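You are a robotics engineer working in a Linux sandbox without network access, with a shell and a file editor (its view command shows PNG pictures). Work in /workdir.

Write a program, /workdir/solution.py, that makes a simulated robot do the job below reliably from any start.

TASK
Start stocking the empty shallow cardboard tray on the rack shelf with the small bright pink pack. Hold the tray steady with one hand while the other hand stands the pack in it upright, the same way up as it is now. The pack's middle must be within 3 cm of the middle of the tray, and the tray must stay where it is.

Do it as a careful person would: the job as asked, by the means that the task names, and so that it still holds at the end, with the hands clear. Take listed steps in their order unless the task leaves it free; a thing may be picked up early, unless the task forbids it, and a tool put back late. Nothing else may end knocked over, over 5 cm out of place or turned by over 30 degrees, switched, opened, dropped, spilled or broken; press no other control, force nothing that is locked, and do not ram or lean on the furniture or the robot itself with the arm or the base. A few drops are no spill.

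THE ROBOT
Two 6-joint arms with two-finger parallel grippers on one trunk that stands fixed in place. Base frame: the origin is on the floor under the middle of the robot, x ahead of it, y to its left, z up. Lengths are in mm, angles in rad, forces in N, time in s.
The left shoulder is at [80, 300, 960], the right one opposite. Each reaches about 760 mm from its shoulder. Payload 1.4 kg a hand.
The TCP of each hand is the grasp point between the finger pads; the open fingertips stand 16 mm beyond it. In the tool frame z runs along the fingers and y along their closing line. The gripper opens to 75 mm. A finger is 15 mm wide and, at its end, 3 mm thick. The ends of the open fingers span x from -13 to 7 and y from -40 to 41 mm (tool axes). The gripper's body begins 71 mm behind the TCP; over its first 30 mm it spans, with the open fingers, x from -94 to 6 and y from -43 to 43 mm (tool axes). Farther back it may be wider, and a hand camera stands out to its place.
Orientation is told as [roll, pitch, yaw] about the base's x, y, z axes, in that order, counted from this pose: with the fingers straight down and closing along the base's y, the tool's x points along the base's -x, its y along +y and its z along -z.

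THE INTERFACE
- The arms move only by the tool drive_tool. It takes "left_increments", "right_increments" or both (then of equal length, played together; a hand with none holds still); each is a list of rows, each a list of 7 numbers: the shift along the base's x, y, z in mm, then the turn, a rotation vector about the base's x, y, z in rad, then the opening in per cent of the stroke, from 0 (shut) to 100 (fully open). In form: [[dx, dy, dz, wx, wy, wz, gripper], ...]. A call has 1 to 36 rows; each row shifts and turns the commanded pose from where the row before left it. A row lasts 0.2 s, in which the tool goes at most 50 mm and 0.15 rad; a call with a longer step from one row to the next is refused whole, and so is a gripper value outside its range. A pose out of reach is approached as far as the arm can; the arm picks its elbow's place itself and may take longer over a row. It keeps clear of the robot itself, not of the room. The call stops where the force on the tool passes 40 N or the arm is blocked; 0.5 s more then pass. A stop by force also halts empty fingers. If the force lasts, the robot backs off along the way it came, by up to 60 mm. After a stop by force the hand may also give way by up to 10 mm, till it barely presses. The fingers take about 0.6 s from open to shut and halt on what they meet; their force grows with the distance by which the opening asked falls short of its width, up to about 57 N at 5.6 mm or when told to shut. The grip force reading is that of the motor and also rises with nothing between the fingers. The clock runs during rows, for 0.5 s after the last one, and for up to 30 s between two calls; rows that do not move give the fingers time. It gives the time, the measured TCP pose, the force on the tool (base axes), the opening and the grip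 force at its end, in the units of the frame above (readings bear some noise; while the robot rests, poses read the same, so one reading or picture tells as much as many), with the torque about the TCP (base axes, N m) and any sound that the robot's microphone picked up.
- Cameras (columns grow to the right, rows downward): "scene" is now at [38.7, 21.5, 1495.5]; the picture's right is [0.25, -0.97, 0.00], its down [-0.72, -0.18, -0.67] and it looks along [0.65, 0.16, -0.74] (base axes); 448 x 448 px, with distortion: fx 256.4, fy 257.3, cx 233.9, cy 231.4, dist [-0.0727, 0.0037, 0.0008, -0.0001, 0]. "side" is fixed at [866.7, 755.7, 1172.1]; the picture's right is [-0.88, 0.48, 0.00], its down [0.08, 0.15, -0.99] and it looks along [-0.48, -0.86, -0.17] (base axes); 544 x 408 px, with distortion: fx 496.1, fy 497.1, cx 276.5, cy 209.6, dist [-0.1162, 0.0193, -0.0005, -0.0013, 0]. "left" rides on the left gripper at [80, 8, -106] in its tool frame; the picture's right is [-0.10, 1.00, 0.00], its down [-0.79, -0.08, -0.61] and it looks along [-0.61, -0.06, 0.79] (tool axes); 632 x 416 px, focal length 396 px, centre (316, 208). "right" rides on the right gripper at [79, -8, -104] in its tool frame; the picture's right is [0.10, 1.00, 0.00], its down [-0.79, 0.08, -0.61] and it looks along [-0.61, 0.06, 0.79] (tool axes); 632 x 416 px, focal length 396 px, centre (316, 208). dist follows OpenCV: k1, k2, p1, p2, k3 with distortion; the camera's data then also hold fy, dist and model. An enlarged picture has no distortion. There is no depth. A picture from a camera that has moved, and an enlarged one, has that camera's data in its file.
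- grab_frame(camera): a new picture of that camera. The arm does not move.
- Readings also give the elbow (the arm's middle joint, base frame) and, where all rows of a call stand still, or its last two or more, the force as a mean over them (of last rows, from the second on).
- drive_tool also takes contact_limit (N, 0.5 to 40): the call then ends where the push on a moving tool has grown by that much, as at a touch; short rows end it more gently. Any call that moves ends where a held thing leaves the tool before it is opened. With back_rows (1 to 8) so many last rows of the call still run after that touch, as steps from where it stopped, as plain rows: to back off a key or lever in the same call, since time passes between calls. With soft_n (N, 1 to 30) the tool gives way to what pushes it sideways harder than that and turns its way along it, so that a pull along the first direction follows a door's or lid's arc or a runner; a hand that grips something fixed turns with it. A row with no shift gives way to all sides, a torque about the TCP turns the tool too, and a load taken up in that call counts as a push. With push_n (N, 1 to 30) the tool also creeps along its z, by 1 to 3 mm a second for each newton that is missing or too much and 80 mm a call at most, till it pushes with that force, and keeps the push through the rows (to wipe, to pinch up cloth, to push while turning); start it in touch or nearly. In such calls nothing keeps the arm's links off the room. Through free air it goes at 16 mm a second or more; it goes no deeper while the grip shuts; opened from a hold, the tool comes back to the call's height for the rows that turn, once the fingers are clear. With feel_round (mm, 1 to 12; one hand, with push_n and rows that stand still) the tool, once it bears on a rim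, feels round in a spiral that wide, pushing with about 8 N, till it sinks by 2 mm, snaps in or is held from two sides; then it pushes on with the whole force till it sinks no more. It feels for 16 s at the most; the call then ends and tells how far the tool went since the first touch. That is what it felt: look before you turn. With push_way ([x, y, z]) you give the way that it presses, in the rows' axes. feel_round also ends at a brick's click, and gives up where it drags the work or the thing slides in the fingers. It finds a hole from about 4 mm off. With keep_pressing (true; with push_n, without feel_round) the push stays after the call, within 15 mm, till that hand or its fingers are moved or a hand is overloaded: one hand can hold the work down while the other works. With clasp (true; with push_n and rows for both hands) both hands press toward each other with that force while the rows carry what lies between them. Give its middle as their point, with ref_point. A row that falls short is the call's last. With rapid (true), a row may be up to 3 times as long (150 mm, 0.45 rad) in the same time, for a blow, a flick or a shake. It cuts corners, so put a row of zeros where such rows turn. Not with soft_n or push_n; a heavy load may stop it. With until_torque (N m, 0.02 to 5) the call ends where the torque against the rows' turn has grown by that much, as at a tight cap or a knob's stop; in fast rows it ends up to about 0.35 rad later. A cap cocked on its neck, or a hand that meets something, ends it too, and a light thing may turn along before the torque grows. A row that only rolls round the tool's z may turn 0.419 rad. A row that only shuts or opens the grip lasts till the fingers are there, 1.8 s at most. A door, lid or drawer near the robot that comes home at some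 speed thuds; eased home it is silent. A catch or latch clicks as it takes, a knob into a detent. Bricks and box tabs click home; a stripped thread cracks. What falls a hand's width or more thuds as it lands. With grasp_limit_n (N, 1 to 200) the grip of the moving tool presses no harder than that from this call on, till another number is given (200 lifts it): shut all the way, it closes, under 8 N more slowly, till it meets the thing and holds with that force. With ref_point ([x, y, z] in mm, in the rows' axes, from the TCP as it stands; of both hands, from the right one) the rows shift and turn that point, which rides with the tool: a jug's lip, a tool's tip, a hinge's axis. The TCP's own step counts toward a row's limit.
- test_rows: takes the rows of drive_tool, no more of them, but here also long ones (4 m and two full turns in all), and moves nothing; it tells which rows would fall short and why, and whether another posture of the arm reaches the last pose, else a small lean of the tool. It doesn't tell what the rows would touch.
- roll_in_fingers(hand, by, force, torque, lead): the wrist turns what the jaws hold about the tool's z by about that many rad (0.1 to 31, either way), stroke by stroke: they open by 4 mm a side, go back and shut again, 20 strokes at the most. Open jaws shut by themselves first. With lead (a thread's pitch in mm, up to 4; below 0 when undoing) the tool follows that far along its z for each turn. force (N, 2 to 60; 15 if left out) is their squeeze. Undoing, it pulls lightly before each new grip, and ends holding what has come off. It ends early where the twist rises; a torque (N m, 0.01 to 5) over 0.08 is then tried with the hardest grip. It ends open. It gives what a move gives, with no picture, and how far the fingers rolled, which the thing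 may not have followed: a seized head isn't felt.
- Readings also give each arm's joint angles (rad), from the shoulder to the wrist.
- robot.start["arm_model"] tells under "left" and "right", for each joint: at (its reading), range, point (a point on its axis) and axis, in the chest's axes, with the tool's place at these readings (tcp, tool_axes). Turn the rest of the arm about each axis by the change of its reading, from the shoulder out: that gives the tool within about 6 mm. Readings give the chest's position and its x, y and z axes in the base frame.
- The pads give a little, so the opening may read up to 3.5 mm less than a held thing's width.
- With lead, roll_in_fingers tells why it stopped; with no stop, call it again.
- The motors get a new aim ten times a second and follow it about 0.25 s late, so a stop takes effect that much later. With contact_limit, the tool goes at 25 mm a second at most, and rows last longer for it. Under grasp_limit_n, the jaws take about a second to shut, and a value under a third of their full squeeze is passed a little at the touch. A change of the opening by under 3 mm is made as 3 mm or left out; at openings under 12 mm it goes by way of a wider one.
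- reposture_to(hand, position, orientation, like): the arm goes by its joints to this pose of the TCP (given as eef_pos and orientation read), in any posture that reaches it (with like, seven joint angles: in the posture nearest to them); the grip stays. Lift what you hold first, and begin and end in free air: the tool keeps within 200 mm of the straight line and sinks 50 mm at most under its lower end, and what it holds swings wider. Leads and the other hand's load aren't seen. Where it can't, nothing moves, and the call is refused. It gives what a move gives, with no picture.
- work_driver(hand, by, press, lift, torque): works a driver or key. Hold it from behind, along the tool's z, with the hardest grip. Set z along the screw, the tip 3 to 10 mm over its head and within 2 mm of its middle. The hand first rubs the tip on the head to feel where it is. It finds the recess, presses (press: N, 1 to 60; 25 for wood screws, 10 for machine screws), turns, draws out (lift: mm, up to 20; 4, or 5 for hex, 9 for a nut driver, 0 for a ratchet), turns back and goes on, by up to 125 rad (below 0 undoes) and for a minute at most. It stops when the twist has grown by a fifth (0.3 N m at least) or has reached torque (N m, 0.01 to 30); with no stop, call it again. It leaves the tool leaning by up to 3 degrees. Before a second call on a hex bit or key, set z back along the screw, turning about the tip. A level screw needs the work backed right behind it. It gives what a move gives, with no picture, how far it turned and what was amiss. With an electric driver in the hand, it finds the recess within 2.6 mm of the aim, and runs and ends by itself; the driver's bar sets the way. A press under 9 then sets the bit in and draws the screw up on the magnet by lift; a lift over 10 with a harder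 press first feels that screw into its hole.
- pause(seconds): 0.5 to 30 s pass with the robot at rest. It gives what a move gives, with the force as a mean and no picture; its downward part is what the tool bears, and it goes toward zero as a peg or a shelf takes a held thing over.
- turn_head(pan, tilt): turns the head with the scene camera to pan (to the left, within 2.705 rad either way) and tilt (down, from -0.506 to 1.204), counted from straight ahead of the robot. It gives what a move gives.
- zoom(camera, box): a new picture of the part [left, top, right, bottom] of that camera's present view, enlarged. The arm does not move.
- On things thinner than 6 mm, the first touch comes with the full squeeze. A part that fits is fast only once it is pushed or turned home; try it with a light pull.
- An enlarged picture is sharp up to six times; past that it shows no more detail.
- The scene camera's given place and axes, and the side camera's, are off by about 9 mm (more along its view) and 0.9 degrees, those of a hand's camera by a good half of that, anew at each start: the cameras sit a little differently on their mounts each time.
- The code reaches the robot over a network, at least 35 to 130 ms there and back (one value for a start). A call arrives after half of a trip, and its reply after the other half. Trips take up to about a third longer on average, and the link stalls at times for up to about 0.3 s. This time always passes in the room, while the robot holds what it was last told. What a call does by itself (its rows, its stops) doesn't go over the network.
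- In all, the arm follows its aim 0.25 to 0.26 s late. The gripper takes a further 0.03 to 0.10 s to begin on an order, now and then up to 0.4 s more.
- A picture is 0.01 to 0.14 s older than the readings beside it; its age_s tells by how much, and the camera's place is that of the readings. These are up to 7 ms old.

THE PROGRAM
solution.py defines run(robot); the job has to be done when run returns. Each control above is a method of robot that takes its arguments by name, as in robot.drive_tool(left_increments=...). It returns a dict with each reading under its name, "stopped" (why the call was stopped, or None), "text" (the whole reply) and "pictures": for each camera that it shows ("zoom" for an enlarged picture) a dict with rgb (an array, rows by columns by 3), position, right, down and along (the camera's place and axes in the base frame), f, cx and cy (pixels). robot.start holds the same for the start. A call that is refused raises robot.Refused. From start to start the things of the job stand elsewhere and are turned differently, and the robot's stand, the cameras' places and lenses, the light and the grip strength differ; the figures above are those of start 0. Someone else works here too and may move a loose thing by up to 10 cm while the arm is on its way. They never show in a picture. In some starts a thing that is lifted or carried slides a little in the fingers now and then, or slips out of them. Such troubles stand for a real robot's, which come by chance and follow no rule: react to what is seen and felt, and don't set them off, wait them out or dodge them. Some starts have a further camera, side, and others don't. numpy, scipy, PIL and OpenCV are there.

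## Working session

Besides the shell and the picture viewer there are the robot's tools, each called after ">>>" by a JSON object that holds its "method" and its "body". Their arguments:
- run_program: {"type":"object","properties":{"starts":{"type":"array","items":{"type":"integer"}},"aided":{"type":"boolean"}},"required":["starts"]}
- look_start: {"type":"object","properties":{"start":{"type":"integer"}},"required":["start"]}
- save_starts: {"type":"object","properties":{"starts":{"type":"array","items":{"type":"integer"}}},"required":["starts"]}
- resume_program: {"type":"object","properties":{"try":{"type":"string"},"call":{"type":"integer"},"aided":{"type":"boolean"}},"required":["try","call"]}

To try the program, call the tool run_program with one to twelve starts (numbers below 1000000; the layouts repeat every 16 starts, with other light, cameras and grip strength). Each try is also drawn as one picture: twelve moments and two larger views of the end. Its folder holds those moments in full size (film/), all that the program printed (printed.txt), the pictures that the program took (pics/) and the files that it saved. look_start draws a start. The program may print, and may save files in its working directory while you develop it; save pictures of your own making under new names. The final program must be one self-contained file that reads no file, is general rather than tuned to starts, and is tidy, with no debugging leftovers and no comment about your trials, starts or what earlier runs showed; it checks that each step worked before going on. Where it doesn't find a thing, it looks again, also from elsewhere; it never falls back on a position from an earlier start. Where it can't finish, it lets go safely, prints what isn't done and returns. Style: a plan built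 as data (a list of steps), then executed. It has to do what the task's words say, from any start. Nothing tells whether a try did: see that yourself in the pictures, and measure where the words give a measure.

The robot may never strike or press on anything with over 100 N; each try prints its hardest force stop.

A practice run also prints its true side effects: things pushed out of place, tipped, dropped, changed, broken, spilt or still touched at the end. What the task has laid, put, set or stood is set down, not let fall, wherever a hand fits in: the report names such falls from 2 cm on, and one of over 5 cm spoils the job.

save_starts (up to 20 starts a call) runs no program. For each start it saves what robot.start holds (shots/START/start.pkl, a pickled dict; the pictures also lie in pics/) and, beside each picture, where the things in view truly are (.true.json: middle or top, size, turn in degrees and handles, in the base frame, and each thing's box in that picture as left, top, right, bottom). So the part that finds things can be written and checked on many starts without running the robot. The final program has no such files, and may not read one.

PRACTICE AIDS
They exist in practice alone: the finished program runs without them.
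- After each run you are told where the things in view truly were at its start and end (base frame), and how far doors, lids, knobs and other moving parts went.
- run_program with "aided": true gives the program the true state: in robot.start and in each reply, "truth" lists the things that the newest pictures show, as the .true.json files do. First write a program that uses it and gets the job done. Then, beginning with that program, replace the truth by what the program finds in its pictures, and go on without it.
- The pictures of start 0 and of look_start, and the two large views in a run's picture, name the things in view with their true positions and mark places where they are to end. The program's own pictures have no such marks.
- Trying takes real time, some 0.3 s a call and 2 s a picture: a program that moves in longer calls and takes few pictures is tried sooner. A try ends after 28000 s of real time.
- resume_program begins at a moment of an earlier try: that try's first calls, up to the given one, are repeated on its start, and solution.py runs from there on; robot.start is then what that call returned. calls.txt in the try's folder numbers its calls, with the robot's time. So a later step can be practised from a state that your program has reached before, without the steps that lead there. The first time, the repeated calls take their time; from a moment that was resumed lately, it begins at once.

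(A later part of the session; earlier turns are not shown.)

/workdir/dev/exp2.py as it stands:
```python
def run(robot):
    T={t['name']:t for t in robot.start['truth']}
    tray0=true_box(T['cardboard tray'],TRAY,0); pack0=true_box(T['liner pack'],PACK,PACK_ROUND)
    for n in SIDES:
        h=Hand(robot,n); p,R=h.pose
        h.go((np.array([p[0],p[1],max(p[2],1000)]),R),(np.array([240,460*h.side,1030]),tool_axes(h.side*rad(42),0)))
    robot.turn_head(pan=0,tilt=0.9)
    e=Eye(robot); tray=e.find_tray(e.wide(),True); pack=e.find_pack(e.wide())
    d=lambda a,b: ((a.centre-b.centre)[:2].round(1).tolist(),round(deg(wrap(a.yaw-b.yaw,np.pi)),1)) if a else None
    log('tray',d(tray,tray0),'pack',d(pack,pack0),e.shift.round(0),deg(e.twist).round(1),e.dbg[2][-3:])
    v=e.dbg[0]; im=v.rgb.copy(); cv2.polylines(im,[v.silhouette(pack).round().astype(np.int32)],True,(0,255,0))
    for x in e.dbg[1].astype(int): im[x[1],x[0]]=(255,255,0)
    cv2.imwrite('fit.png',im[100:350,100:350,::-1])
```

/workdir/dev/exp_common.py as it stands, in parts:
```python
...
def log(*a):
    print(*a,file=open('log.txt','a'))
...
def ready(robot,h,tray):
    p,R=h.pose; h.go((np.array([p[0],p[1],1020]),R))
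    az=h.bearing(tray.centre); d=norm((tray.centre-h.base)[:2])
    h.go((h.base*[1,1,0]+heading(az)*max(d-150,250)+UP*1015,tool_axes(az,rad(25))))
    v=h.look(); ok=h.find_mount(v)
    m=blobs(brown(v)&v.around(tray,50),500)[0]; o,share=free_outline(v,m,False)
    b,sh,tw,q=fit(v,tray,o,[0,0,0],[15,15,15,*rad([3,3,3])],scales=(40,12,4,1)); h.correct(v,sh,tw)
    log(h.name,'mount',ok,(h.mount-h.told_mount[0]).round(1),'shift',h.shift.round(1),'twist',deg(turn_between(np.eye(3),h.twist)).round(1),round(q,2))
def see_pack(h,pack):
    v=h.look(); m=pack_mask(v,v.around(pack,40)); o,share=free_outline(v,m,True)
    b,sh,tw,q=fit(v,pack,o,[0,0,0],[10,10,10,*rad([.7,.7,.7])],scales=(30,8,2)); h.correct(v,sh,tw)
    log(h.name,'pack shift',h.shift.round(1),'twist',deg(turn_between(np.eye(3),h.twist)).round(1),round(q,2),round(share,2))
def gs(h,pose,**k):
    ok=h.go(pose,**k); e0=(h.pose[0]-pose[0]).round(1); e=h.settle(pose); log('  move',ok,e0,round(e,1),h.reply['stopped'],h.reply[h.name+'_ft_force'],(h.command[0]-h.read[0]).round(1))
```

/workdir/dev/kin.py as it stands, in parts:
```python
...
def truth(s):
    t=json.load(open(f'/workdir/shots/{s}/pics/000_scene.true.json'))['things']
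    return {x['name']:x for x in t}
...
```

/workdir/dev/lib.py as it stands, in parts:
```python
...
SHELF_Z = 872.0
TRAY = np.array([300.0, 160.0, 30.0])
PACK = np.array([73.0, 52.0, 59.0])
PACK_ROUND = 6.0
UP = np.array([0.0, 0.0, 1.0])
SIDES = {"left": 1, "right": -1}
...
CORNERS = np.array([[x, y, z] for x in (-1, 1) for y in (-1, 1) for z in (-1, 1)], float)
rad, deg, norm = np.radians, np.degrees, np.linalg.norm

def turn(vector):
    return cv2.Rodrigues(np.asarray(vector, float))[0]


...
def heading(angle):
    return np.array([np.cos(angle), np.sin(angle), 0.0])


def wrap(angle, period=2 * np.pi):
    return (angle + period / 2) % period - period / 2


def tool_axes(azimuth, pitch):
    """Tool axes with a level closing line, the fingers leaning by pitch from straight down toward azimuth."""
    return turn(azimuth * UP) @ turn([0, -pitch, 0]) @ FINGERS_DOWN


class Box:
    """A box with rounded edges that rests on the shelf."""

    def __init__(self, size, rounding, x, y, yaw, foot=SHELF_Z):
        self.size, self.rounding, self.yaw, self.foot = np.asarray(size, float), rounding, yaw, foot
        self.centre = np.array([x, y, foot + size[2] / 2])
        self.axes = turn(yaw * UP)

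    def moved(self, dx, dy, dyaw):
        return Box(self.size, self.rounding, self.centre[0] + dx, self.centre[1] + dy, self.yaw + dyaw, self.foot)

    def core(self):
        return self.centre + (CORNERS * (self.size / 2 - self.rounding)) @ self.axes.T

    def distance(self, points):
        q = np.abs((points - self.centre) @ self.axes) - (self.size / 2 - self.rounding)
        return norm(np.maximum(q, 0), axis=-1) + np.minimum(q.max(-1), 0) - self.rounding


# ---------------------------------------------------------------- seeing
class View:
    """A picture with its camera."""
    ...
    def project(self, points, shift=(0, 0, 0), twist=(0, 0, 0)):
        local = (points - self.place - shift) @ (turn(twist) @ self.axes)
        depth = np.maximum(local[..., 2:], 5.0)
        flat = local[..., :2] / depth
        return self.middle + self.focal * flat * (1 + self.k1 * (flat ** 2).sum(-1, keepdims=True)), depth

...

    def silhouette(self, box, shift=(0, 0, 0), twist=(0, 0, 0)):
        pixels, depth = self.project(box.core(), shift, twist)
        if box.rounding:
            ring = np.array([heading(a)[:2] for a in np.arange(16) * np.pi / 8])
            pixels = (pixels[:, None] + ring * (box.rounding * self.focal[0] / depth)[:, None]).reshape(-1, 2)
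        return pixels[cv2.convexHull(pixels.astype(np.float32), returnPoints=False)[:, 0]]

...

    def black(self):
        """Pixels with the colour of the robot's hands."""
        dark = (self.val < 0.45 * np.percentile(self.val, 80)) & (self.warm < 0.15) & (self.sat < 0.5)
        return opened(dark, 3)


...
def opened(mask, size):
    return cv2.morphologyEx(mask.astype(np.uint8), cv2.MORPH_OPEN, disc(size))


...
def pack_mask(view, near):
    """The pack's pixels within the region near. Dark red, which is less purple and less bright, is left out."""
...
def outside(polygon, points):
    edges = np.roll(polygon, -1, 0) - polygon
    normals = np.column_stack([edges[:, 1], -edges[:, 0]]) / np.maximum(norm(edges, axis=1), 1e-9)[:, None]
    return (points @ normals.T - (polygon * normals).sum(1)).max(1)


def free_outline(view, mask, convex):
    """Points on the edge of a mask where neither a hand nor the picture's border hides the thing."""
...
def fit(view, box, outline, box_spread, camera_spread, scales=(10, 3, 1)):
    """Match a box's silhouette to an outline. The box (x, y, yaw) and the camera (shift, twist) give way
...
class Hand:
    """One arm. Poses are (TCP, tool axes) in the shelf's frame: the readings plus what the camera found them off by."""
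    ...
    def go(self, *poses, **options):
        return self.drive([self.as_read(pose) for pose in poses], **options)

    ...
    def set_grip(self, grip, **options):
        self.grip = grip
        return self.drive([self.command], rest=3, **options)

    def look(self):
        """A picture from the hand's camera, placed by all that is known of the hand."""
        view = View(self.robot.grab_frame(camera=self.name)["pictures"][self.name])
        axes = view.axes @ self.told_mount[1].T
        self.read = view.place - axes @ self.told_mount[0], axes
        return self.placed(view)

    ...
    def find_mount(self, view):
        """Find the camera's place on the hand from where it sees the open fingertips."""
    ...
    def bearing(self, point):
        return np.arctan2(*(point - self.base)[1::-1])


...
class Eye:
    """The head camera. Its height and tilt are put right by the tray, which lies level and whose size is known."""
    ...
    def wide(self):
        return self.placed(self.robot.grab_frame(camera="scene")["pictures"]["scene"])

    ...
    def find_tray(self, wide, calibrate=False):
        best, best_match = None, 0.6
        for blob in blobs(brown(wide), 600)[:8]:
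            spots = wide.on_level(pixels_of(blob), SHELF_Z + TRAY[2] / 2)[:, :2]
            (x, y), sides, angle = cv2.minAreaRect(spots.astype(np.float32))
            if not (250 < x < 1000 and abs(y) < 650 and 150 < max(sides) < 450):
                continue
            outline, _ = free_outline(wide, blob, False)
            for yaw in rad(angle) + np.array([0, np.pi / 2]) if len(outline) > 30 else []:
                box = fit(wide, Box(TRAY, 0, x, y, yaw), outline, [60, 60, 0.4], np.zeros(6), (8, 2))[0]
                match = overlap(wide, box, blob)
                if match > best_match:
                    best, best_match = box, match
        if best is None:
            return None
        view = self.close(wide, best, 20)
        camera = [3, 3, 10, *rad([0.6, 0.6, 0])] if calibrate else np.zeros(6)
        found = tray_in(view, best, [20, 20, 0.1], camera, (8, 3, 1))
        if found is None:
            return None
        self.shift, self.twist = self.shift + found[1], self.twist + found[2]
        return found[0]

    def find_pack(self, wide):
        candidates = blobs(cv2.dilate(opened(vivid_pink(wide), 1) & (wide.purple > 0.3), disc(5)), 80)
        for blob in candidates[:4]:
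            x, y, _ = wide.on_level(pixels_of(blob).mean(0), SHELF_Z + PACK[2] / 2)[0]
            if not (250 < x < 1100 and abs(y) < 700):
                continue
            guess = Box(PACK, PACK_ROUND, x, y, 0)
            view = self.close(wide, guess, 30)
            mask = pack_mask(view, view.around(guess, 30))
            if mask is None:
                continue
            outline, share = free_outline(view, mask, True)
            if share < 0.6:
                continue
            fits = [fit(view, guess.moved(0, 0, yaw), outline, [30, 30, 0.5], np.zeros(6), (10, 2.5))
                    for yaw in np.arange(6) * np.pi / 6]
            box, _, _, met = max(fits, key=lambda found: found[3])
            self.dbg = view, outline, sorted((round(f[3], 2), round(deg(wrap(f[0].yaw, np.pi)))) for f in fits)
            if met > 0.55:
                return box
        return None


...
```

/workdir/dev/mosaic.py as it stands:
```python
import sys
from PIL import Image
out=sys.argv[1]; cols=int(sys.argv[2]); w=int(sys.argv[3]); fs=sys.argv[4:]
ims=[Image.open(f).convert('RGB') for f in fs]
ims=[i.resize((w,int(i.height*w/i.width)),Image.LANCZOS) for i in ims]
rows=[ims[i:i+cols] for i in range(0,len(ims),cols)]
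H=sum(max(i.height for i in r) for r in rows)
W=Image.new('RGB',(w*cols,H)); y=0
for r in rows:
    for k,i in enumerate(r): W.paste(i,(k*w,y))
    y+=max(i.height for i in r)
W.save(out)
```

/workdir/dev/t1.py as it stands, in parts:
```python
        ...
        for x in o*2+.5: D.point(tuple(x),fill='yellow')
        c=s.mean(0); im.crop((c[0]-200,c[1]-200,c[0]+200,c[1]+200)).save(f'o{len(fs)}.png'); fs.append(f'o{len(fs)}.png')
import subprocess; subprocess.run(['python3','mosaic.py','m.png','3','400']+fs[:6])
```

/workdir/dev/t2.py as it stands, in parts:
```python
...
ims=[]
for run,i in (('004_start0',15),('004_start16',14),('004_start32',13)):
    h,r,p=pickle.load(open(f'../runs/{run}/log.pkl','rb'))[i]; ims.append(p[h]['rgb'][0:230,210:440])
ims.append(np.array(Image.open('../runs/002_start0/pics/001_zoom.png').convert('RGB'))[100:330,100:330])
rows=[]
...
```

View /workdir/dev/m.png

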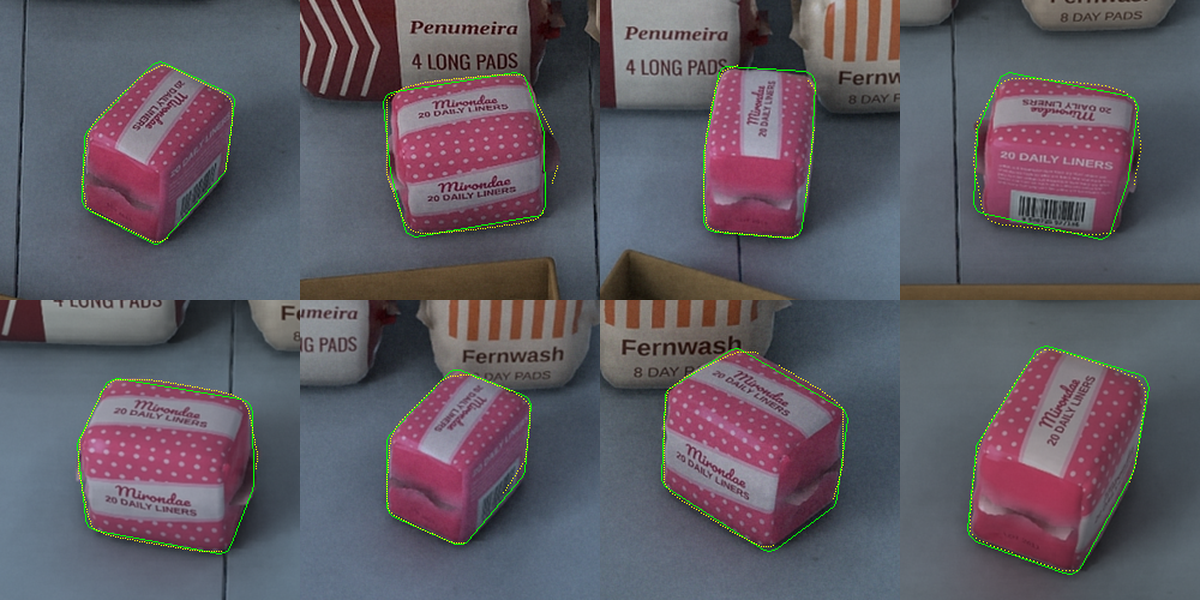

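```bash
cd /workdir/dev; python3 - <<'E'
s=open('lib.py').read()
a=s.index('class Box:'); b=s.index('# ---------------------------------------------------------------- seeing')
s=s[:a]+'''class Thing:
    """A thing that stands on the shelf. Its shape is the hull of some balls (x, y, z, radius) about its middle."""

    def __init__(self, size, balls, x, y, yaw, foot=SHELF_Z):
        self.size, self.balls, self.yaw, self.foot = size, balls, yaw, foot
        self.centre = np.array([x, y, foot + size[2] / 2])
        self.axes = turn(yaw * UP)

    def moved(self, dx, dy, dyaw):
        return Thing(self.size, self.balls, self.centre[0] + dx, self.centre[1] + dy, self.yaw + dyaw, self.foot)

    def distance(self, points):
        q = np.abs((points - self.centre) @ self.axes) - self.size / 2
        return norm(np.maximum(q, 0), axis=-1) + np.minimum(q.max(-1), 0)


def mirrored(*balls):
    return np.unique([[*(corner * ball[:3]), ball[3]] for ball in balls for corner in CORNERS], axis=0)


TRAY_BALLS = mirrored([*TRAY / 2, 0])
PACK_BALLS = mirrored([30.5, 20, 23.5, 6])


'''+s[b:]
a=s.index('    def silhouette('); b=s.index('    def black(')
s=s[:a]+'''    def silhouette(self, thing, shift=(0, 0, 0), twist=(0, 0, 0), margin=0.0):
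        pixels, depth = self.project(thing.centre + thing.balls[:, :3] @ thing.axes.T, shift, twist)
        radii = (thing.balls[:, 3:] + margin) * self.focal[0] / depth
        if radii.any():
            pixels = (pixels[:, None] + RING * radii[:, None]).reshape(-1, 2)
        return pixels[cv2.convexHull(pixels.astype(np.float32), returnPoints=False)[:, 0]]

    def around(self, thing, margin):
        """The region of the picture within margin (mm) of a thing."""
        polygon = np.clip(self.silhouette(thing, margin=margin), -5000, 5000).astype(np.int32)
        return cv2.fillConvexPoly(np.zeros(self.val.shape, np.uint8), polygon, 1) > 0

'''+s[b:]
s=s.replace("PACK_ROUND = 6.0\n","").replace("rad, deg, norm =","RING = np.array([[np.cos(a), np.sin(a)] for a in np.arange(16) * np.pi / 8])\nrad, deg, norm =")
s=s.replace("Box(TRAY, 0,","Thing(TRAY, TRAY_BALLS,").replace("Box(PACK, PACK_ROUND,","Thing(PACK, PACK_BALLS,")
open('lib.py','w').write(s)
for f in('exp_common.py','exp1.py','exp2.py'):
    s=open(f).read().replace('Box(','Thing(').replace('PACK_ROUND','PACK_BALLS').replace('TRAY,0)','TRAY,TRAY_BALLS)'); open(f,'w').write(s)
E
cat > t3.py <<'E'
from lib import *
import kin, json, glob, pickle
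from PIL import Image
def load(f):
    c=json.load(open(f.replace('.png','.json'))); c['rgb']=np.array(Image.open(f).convert('RGB')); return View(c)
D=[]
for s in (3,4,5,6,9,10,12,14):
    v=load(sorted(glob.glob(f'../runs/008_start{s}/pics/*zoom.png'))[-1]); t=kin.truth(s)['liner pack']
    D.append((v,t))
D.append((load('../runs/002_start0/pics/001_zoom.png'),kin.truth(0)['liner pack']))
D.append((load('../runs/002_start0/pics/005_zoom.png'),kin.truth(0)['liner pack']))
data=[]
for v,t in D:
    g=Thing(PACK,PACK_BALLS,*t['centre'][:2],rad(t['yaw'])); m=pack_mask(v,v.around(g,45)); o,_=free_outline(v,m,True)
    d=o.mean(0)-v.silhouette(g).mean(0); data.append((v,g,o,d))
def shape(p): return np.vstack([mirrored([*p[:3],p[3]],[*p[4:7],p[7]]),mirrored([p[8],p[9],0,0])])
def res(x):
    B=shape(x[:10]); out=[]
    for k,(v,g,o,d) in enumerate(data):
        t=Thing(PACK,B,*g.centre[:2],g.yaw); out.append(outside(v.silhouette(t)+d+x[10+2*k:12+2*k],o)+.5)
    return np.concatenate(out+[(x[:10]-x0[:10])*.3])
x0=np.r_[30,18,21,5, 12,17,20.5,9, 40,15,np.zeros(2*len(data))]
r=least_squares(res,x0,loss='soft_l1'); print(r.x[:10].round(1),np.abs(r.fun).mean())
for name,B in(('old',PACK_BALLS),('new',shape(r.x[:10]))):
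    out=[]
    for v,g,o,d in data[:9]:
        t=Thing(PACK,B,*g.centre[:2],0); fits=[fit(v,t.moved(0,0,y),o,[30,30,.5],np.zeros(6),(10,2.5)) for y in np.arange(6)*np.pi/6]; b=max(fits,key=lambda f:f[3])
        out.append((round(float(deg(wrap(b[0].yaw-g.yaw,np.pi))),1),round(float(b[3]),2)))
    print(name,out)
E
python3 t3.py
```

```text
[28.1 19.4 23.8  6.8 12.  17.  20.5  9.  41.2 13.7] 1.2775580059890066
old [(3.0, 0.91), (4.6, 0.92), (3.0, 0.97), (-8.0, 0.82), (-0.4, 0.93), (2.0, 0.96), (-0.5, 0.87), (1.2, 0.97), (1.2, 0.97)]
new [(0.7, 0.97), (1.4, 0.96), (3.2, 0.97), (-0.6, 0.95), (-0.3, 0.97), (0.1, 0.94), (-0.5, 0.95), (0.2, 0.96), (1.6, 0.96)]
```

```bash
cd /workdir/dev; sed -i 's/^PACK_BALLS = .*/PACK_BALLS = mirrored([28.0, 19.4, 23.4, 6.8], [41.0, 14.0, 0.0, 0.0])/' lib.py
cat >> exp_common.py <<'E'
def survey(robot):
    H={}
    for n in SIDES:
        h=H[n]=Hand(robot,n); p,R=h.pose
        h.go((np.array([p[0],p[1],max(p[2],1000)]),R),(np.array([240,460*h.side,1030]),tool_axes(h.side*rad(42),0)))
    robot.turn_head(pan=0,tilt=0.9)
    e=Eye(robot); tray=e.find_tray(e.wide(),True); pack=e.find_pack(e.wide())
    return H,e,tray,pack
def show(p): return p and (p.centre[:2].round().tolist(),round(float(deg(wrap(p.yaw,np.pi)))))
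def side_zoom(robot,P,half=70):
    v=View(robot.start['pictures']['side']); c=v.project(np.array(P,float))[0]; c=np.clip(c,[half*1.33,half],[544-half*1.33,408-half])
    robot.zoom(camera='side',box=[int(c[0]-half*1.33),int(c[1]-half),int(c[0]+half*1.33),int(c[1]+half)])
E
cat > exp1.py <<'E'
def run(robot):
    H,e,tray,pack=survey(robot)
    h=H['right' if pack.centre[1]<0 else 'left']; ready(robot,h,tray)
    for mis,back in ((20,0),(30,10),(38,18),(45,26),(52,30)):
        az0=h.bearing(pack.centre); off=wrap(pack.yaw-az0,np.pi); az=az0+off-np.sign(off)*rad(mis)
        R=tool_axes(az,rad(50)); u=heading(az); hh=42
        g=np.array([[x,y,0] for x in np.linspace(-36,36,25) for y in np.linspace(-26,26,19)])@pack.axes.T
        side=heading(az+np.pi/2); l=(g@side)[g@u<17-back]; mid=(l.max()+l.min())/2
        G=pack.centre*[1,1,0]-back*u+mid*side+UP*(SHELF_Z+hh)
        h.go((G-u*130+UP*70,R)); gs(h,(G-u*70+UP*25,R)); see_pack(h,pack); gs(h,(G-u*60+UP*15,R))
        gs(h,(G,R),step=12); h.look()
        h.set_grip(54,grasp_limit_n=15); h.look()
        o=(h.opening,h.reply[h.name+'_grasp_force'],h.reply['time'])
        h.set_grip(100); h.go((G-u*60+UP*25,R),(G-u*170+UP*90,R),step=20); new=e.find_pack(e.wide())
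        print('mis',mis,'az',round(deg(az)),'width',round(l.max()-l.min()),show(pack),o,show(new)); pack=new
E
cat lib.py exp_common.py exp1.py > ../solution.py
```

```text
(no output)
```

>>> {"method": "run_program", "body": {"starts": [13], "aided": true}}

```text
start 13: the program ran to its end; ended at 125 s after 107 calls; force stops 0; side effects: none; picture: runs/009_start13/film.png
truly, at the start (base frame, mm): cardboard tray middle [525.0, 88.0, 887.0], turned 89.0 degrees; liner pack middle [664.0, -133.0, 902.0], turned -179.0 degrees; delivery tray top [525.0, 88.0, 876.0], turned 89.0 degrees; black flask flip lid middle [444.0, -404.0, 532.0], turned to 0.5 degrees (shut 0.0, open 125.0); black flask lock ring middle [413.0, -379.0, 511.0], turned to 0.0 degrees (shut 0.0, open 120.0); black flask button middle [414.0, -380.0, 504.0], slid to -0.0 (shut 0.0, open 3.0); black flask head middle [443.0, -403.0, 504.0], turned -128.0 degrees; green flask flip lid middle [442.0, -508.0, 527.0], turned to 0.6 degrees (shut 0.0, open 125.0); green flask lock ring middle [412.0, -491.0, 507.0], turned to 0.0 degrees (shut 0.0, open 120.0); green flask button middle [413.0, -491.0, 500.0], slid to -0.0 (shut 0.0, open 3.0)
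truly, at the end (base frame, mm): cardboard tray middle [525.0, 88.0, 887.0], turned 89.0 degrees; liner pack middle [672.0, -125.0, 903.0]; delivery tray top [525.0, 88.0, 876.0], turned 89.0 degrees; day pad pack middle [810.0, -70.0, 914.0], turned -87.0 degrees; bench scale tare button middle [869.0, -440.0, 891.0], slid to -0.0 (shut 0.0, open 2.0); day pad pack middle [881.0, -76.0, 913.0], turned -88.0 degrees; bench scale middle [955.0, -385.0, 881.0], turned -90.0 degrees; long pad pack middle [809.0, 73.0, 913.0], turned -92.0 degrees; day pad pack middle [950.0, -77.0, 913.0], turned -89.0 degrees
truly, parts that move: black flask flip lid turns from 0 (shut) to 125 (open) degrees: 0.5 at the start, 0.5 to 0.5 on the way, 0.5 at the end; black flask lock ring turns from 0 (shut) to 120 (open) degrees: 0 at the start, 0 to 0 on the way, 0 at the end; black flask button slides from 0 (shut) to 3 (open) mm: -0 at the start, -0 to -0 on the way, -0 at the end; green flask flip lid turns from 0 (shut) to 125 (open) degrees: 0.6 at the start, 0.6 to 0.6 on the way, 0.6 at the end; green flask lock ring turns from 0 (shut) to 120 (open) degrees: 0 at the start, 0 to 0 on the way, 0 at the end; green flask button slides from 0 (shut) to 3 (open) mm: -0 at the start, -0 to -0 on the way, -0 at the end; bench scale tare button slides from 0 (shut) to 2 (open) mm: -0 at the start, -0 to -0 on the way, -0 at the end
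mis 20 az 21 width 70 ([678.0, -144.0], 1) (39.2, 4.5, 30.3) ([676.0, -139.0], 14)
mis 30 az 44 width 74 ([676.0, -139.0], 14) (41.0, 5.7, 54.0) ([687.0, -136.0], 3)
mis 38 az 41 width 74 ([687.0, -136.0], 3) (40.3, 4.3, 71.3) ([686.0, -135.0], 7)
mis 45 az 52 width 69 ([686.0, -135.0], 7) (40.5, 5.0, 95.7) ([686.0, -134.0], 8)
mis 52 az 60 width 61 ([686.0, -134.0], 8) (40.7, 5.1, 120.3) ([686.0, -135.0], 9)
```

```bash
cd /workdir; p=runs/009_start13/pics; grep -v move runs/009_start13/log.txt; grep move runs/009_start13/log.txt | tail -6;  python3 dev/mosaic.py dev/m.png 5 330 $(ls $p/*_right.png | grep -v 000_ | sed -n '3p;6p;9p;12p;15p') $(ls $p/*_right.png | grep -v 000_ | sed -n '4p;7p;10p;13p;16p') $(ls $p/*zoom.png | tail -5)
```

```text
right mount True [-4.6 -1.3  5.8] shift [  5.9 -19.1   0.3] twist [ 0.5  1.4 -0.1] 0.99
right pack shift [  9.  -17.8  -7.7] twist [0.5 2.  0.2] 0.85 0.7
right pack shift [ 11.3 -14.8  -5.4] twist [0.7 2.3 0.6] 0.95 0.8
right pack shift [ 13.8 -13.7  -6.3] twist [0.3 2.3 1. ] 0.87 0.79
right pack shift [ 12.1 -13.5  -4.3] twist [0.3 2.8 1.5] 0.82 0.73
right pack shift [ 11.2 -16.7  -1.8] twist [-0.1  3.   2.1] 0.85 0.71
  move True [-1.6 -3.6  5.4] 1.4 None [-1.1, 0.3, 0.7] [-2.1  2.7 -7.1]
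  move True [-0.8 -3.4  1.9] 1.4 None [0.1, -0.2, 0.8] [-2.2  2.  -7.7]
  move True [ 0.9 -2.1  5. ] 2.8 None [-5.2, -0.7, -2.2] [1.5 1.8 0.3]
  move True [-3.  -0.3  4. ] 1.3 None [-4.3, -0.3, 0.4] [ 2.2 -0.1 -2.4]
  move True [ 0.3 -0.9  8.4] 2.4 None [-4.7, 0.7, 0.1] [-1.2 -0.5  0.5]
  move True [ 2.1 -0.9  6. ] 3.4 None [-2.3, 0.6, -1.9] [-0.2  0.9  9.9]
```

View /workdir/dev/m.png

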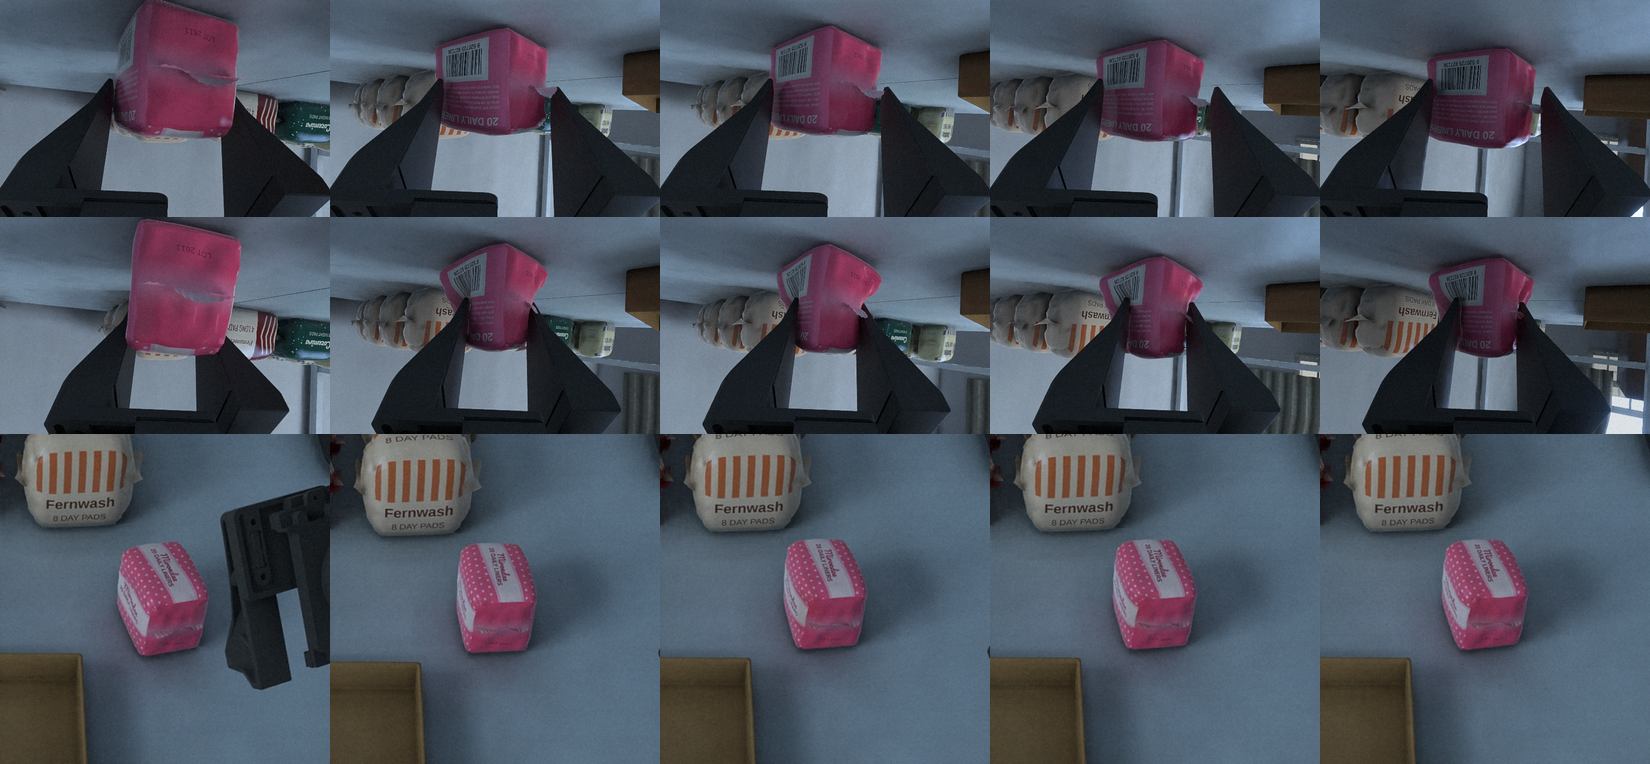

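```bash
cd /workdir
cd dev; python3 - <<'E'
from lib import *
import json,glob,pickle
from PIL import Image, ImageDraw
fs=[]
for run in ('004_start0','004_start16','004_start32'):
    f=sorted(glob.glob(f'../runs/{run}/pics/*zoom.png'))[-1]; im=Image.open(f).convert('RGB')
    g=np.array(im).max(2); m=opened(g<70,3); 
    im=im.point(lambda v:255*(v/255)**0.6).crop((100,0,544,300)).resize((888,600),Image.LANCZOS); im.save(f'o{len(fs)}.png'); fs.append(f'o{len(fs)}.png')
    class Rb: start=pickle.load(open('../shots/0/start.pkl','rb'))
    h=Hand(Rb,'right'); h.find_mount(View(pickle.load(open(f'../runs/{run}/log.pkl','rb'))[9][2]['right'])); print((h.mount-h.told_mount[0]).round(1),json.load(open(f.replace('png','json')))['position'])
import subprocess; subprocess.run(['python3','mosaic.py','m.png','3','560']+fs)
E
```

```text
[  0.1  -5.4 -10.6] [866.7, 755.7, 1172.1]
[-1.2 -6.   2.3] [749.8, 790.0, 1225.3]
[2.5 0.9 0.1] [870.8, 1038.9, 1519.0]
```

View /workdir/dev/m.png

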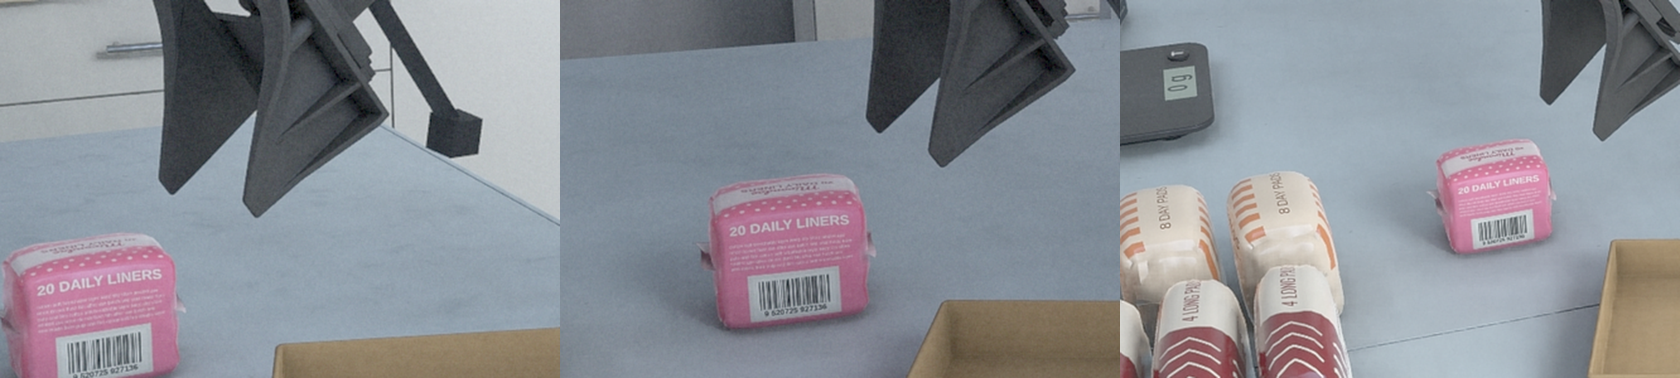

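```bash
cd /workdir/dev; cat > exp3.py <<'E'
def run(robot):
    h=Hand(robot,'right'); p,R=h.pose
    eye=np.array([35,0,1490.]); P=np.array([400,-60,1130.]); z=heading(rad(80)); y=(P-50*z-eye); y/=norm(y); z-=y*(z@y); z/=norm(z)
    R2=np.column_stack([np.cross(-y,z),-y,z])
    h.go((p+UP*130,R),(np.array([420,-200,1100.]),tool_axes(rad(40),rad(60))),(P,tool_axes(rad(80),rad(90))),(P,R2)); h.set_grip(0)
    robot.turn_head(pan=-.3,tilt=0.8); e=Eye(robot); w=e.wide(); p,R=h.pose; c=w.project(p+R@[10,0,-70])[0]
    v=View(robot.zoom(camera='scene',box=[int(c[0]-65),int(c[1]-65),int(c[0]+65),int(c[1]+65)])['pictures']['zoom'])
    X,Z=np.meshgrid(np.arange(-110,130,1/3),np.arange(-170,40,1/3)); pix=v.project(p+X[...,None]*R[:,0]+Z[...,None]*R[:,2])[0].astype(np.float32)
    im=(255*(cv2.remap(v.rgb,pix[...,0],pix[...,1],cv2.INTER_CUBIC)/255)**.6).astype(np.uint8)
    for x in range(-100,130,20): im[:,(x+110)*3:(x+110)*3+1][::4]=(255,0,0); cv2.putText(im,str(x),((x+110)*3,12),0,.4,(255,255,0))
    for x in range(-160,40,20): im[(x+170)*3,::4]=(255,0,0); cv2.putText(im,str(x),(0,(x+170)*3),0,.4,(255,255,0))
    cv2.imwrite('prof.png',im[...,::-1]); log(h.reply['text'])
E
cat lib.py exp_common.py exp3.py > ../solution.py
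```

```text
(no output)
```

>>> {"method": "run_program", "body": {"starts": [0,16]}}

```text
start 0: the program ran to its end; ended at 11 s after 5 calls; force stops 0; side effects: none; picture: runs/010_start0/film.png
truly, at the start (base frame, mm): cardboard tray middle [536.0, 116.0, 887.0], turned -18.0 degrees; liner pack middle [715.0, -93.0, 902.0], turned 1.0 degrees; delivery tray top [536.0, 116.0, 876.0], turned -18.0 degrees; black flask flip lid middle [494.0, -404.0, 532.0], turned to 0.5 degrees (shut 0.0, open 125.0); black flask lock ring middle [463.0, -379.0, 511.0], turned to 0.0 degrees (shut 0.0, open 120.0); black flask button middle [464.0, -380.0, 504.0], slid to -0.0 (shut 0.0, open 3.0); black flask head middle [493.0, -403.0, 504.0], turned -128.0 degrees
truly, at the end (base frame, mm): cardboard tray middle [536.0, 116.0, 887.0], turned -18.0 degrees; liner pack middle [715.0, -93.0, 902.0], turned 1.0 degrees; delivery tray top [536.0, 116.0, 876.0], turned -18.0 degrees
truly, parts that move: black flask flip lid turns from 0 (shut) to 125 (open) degrees: 0.5 at the start, 0.5 to 0.5 on the way, 0.5 at the end; black flask lock ring turns from 0 (shut) to 120 (open) degrees: 0 at the start, 0 to 0 on the way, 0 at the end; black flask button slides from 0 (shut) to 3 (open) mm: -0 at the start, -0 to -0 on the way, -0 at the end

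start 16: the program ran to its end; ended at 10 s after 5 calls; force stops 0; side effects: none; picture: runs/010_start16/film.png
truly, at the start (base frame, mm): cardboard tray middle [536.0, 116.0, 887.0], turned -18.0 degrees; liner pack middle [715.0, -93.0, 902.0], turned 1.0 degrees; delivery tray top [536.0, 116.0, 876.0], turned -18.0 degrees; black flask flip lid middle [494.0, -404.0, 532.0], turned to 0.5 degrees (shut 0.0, open 125.0); black flask lock ring middle [463.0, -379.0, 511.0], turned to 0.0 degrees (shut 0.0, open 120.0); black flask button middle [464.0, -380.0, 504.0], slid to -0.0 (shut 0.0, open 3.0); black flask head middle [493.0, -403.0, 504.0], turned -128.0 degrees
truly, at the end (base frame, mm): cardboard tray middle [536.0, 116.0, 887.0], turned -18.0 degrees; liner pack middle [715.0, -93.0, 902.0], turned 1.0 degrees; delivery tray top [536.0, 116.0, 876.0], turned -18.0 degrees
truly, parts that move: black flask flip lid turns from 0 (shut) to 125 (open) degrees: 0.5 at the start, 0.5 to 0.5 on the way, 0.5 at the end; black flask lock ring turns from 0 (shut) to 120 (open) degrees: 0 at the start, 0 to 0 on the way, 0 at the end; black flask button slides from 0 (shut) to 3 (open) mm: -0 at the start, -0 to -0 on the way, -0 at the end
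```

```bash
cd /workdir; python3 dev/mosaic.py dev/m.png 2 720 $(ls -d runs/*_start0 | tail -1)/prof.png $(ls -d runs/*_start16 | tail -1)/prof.png
```

```text
(no output)
```

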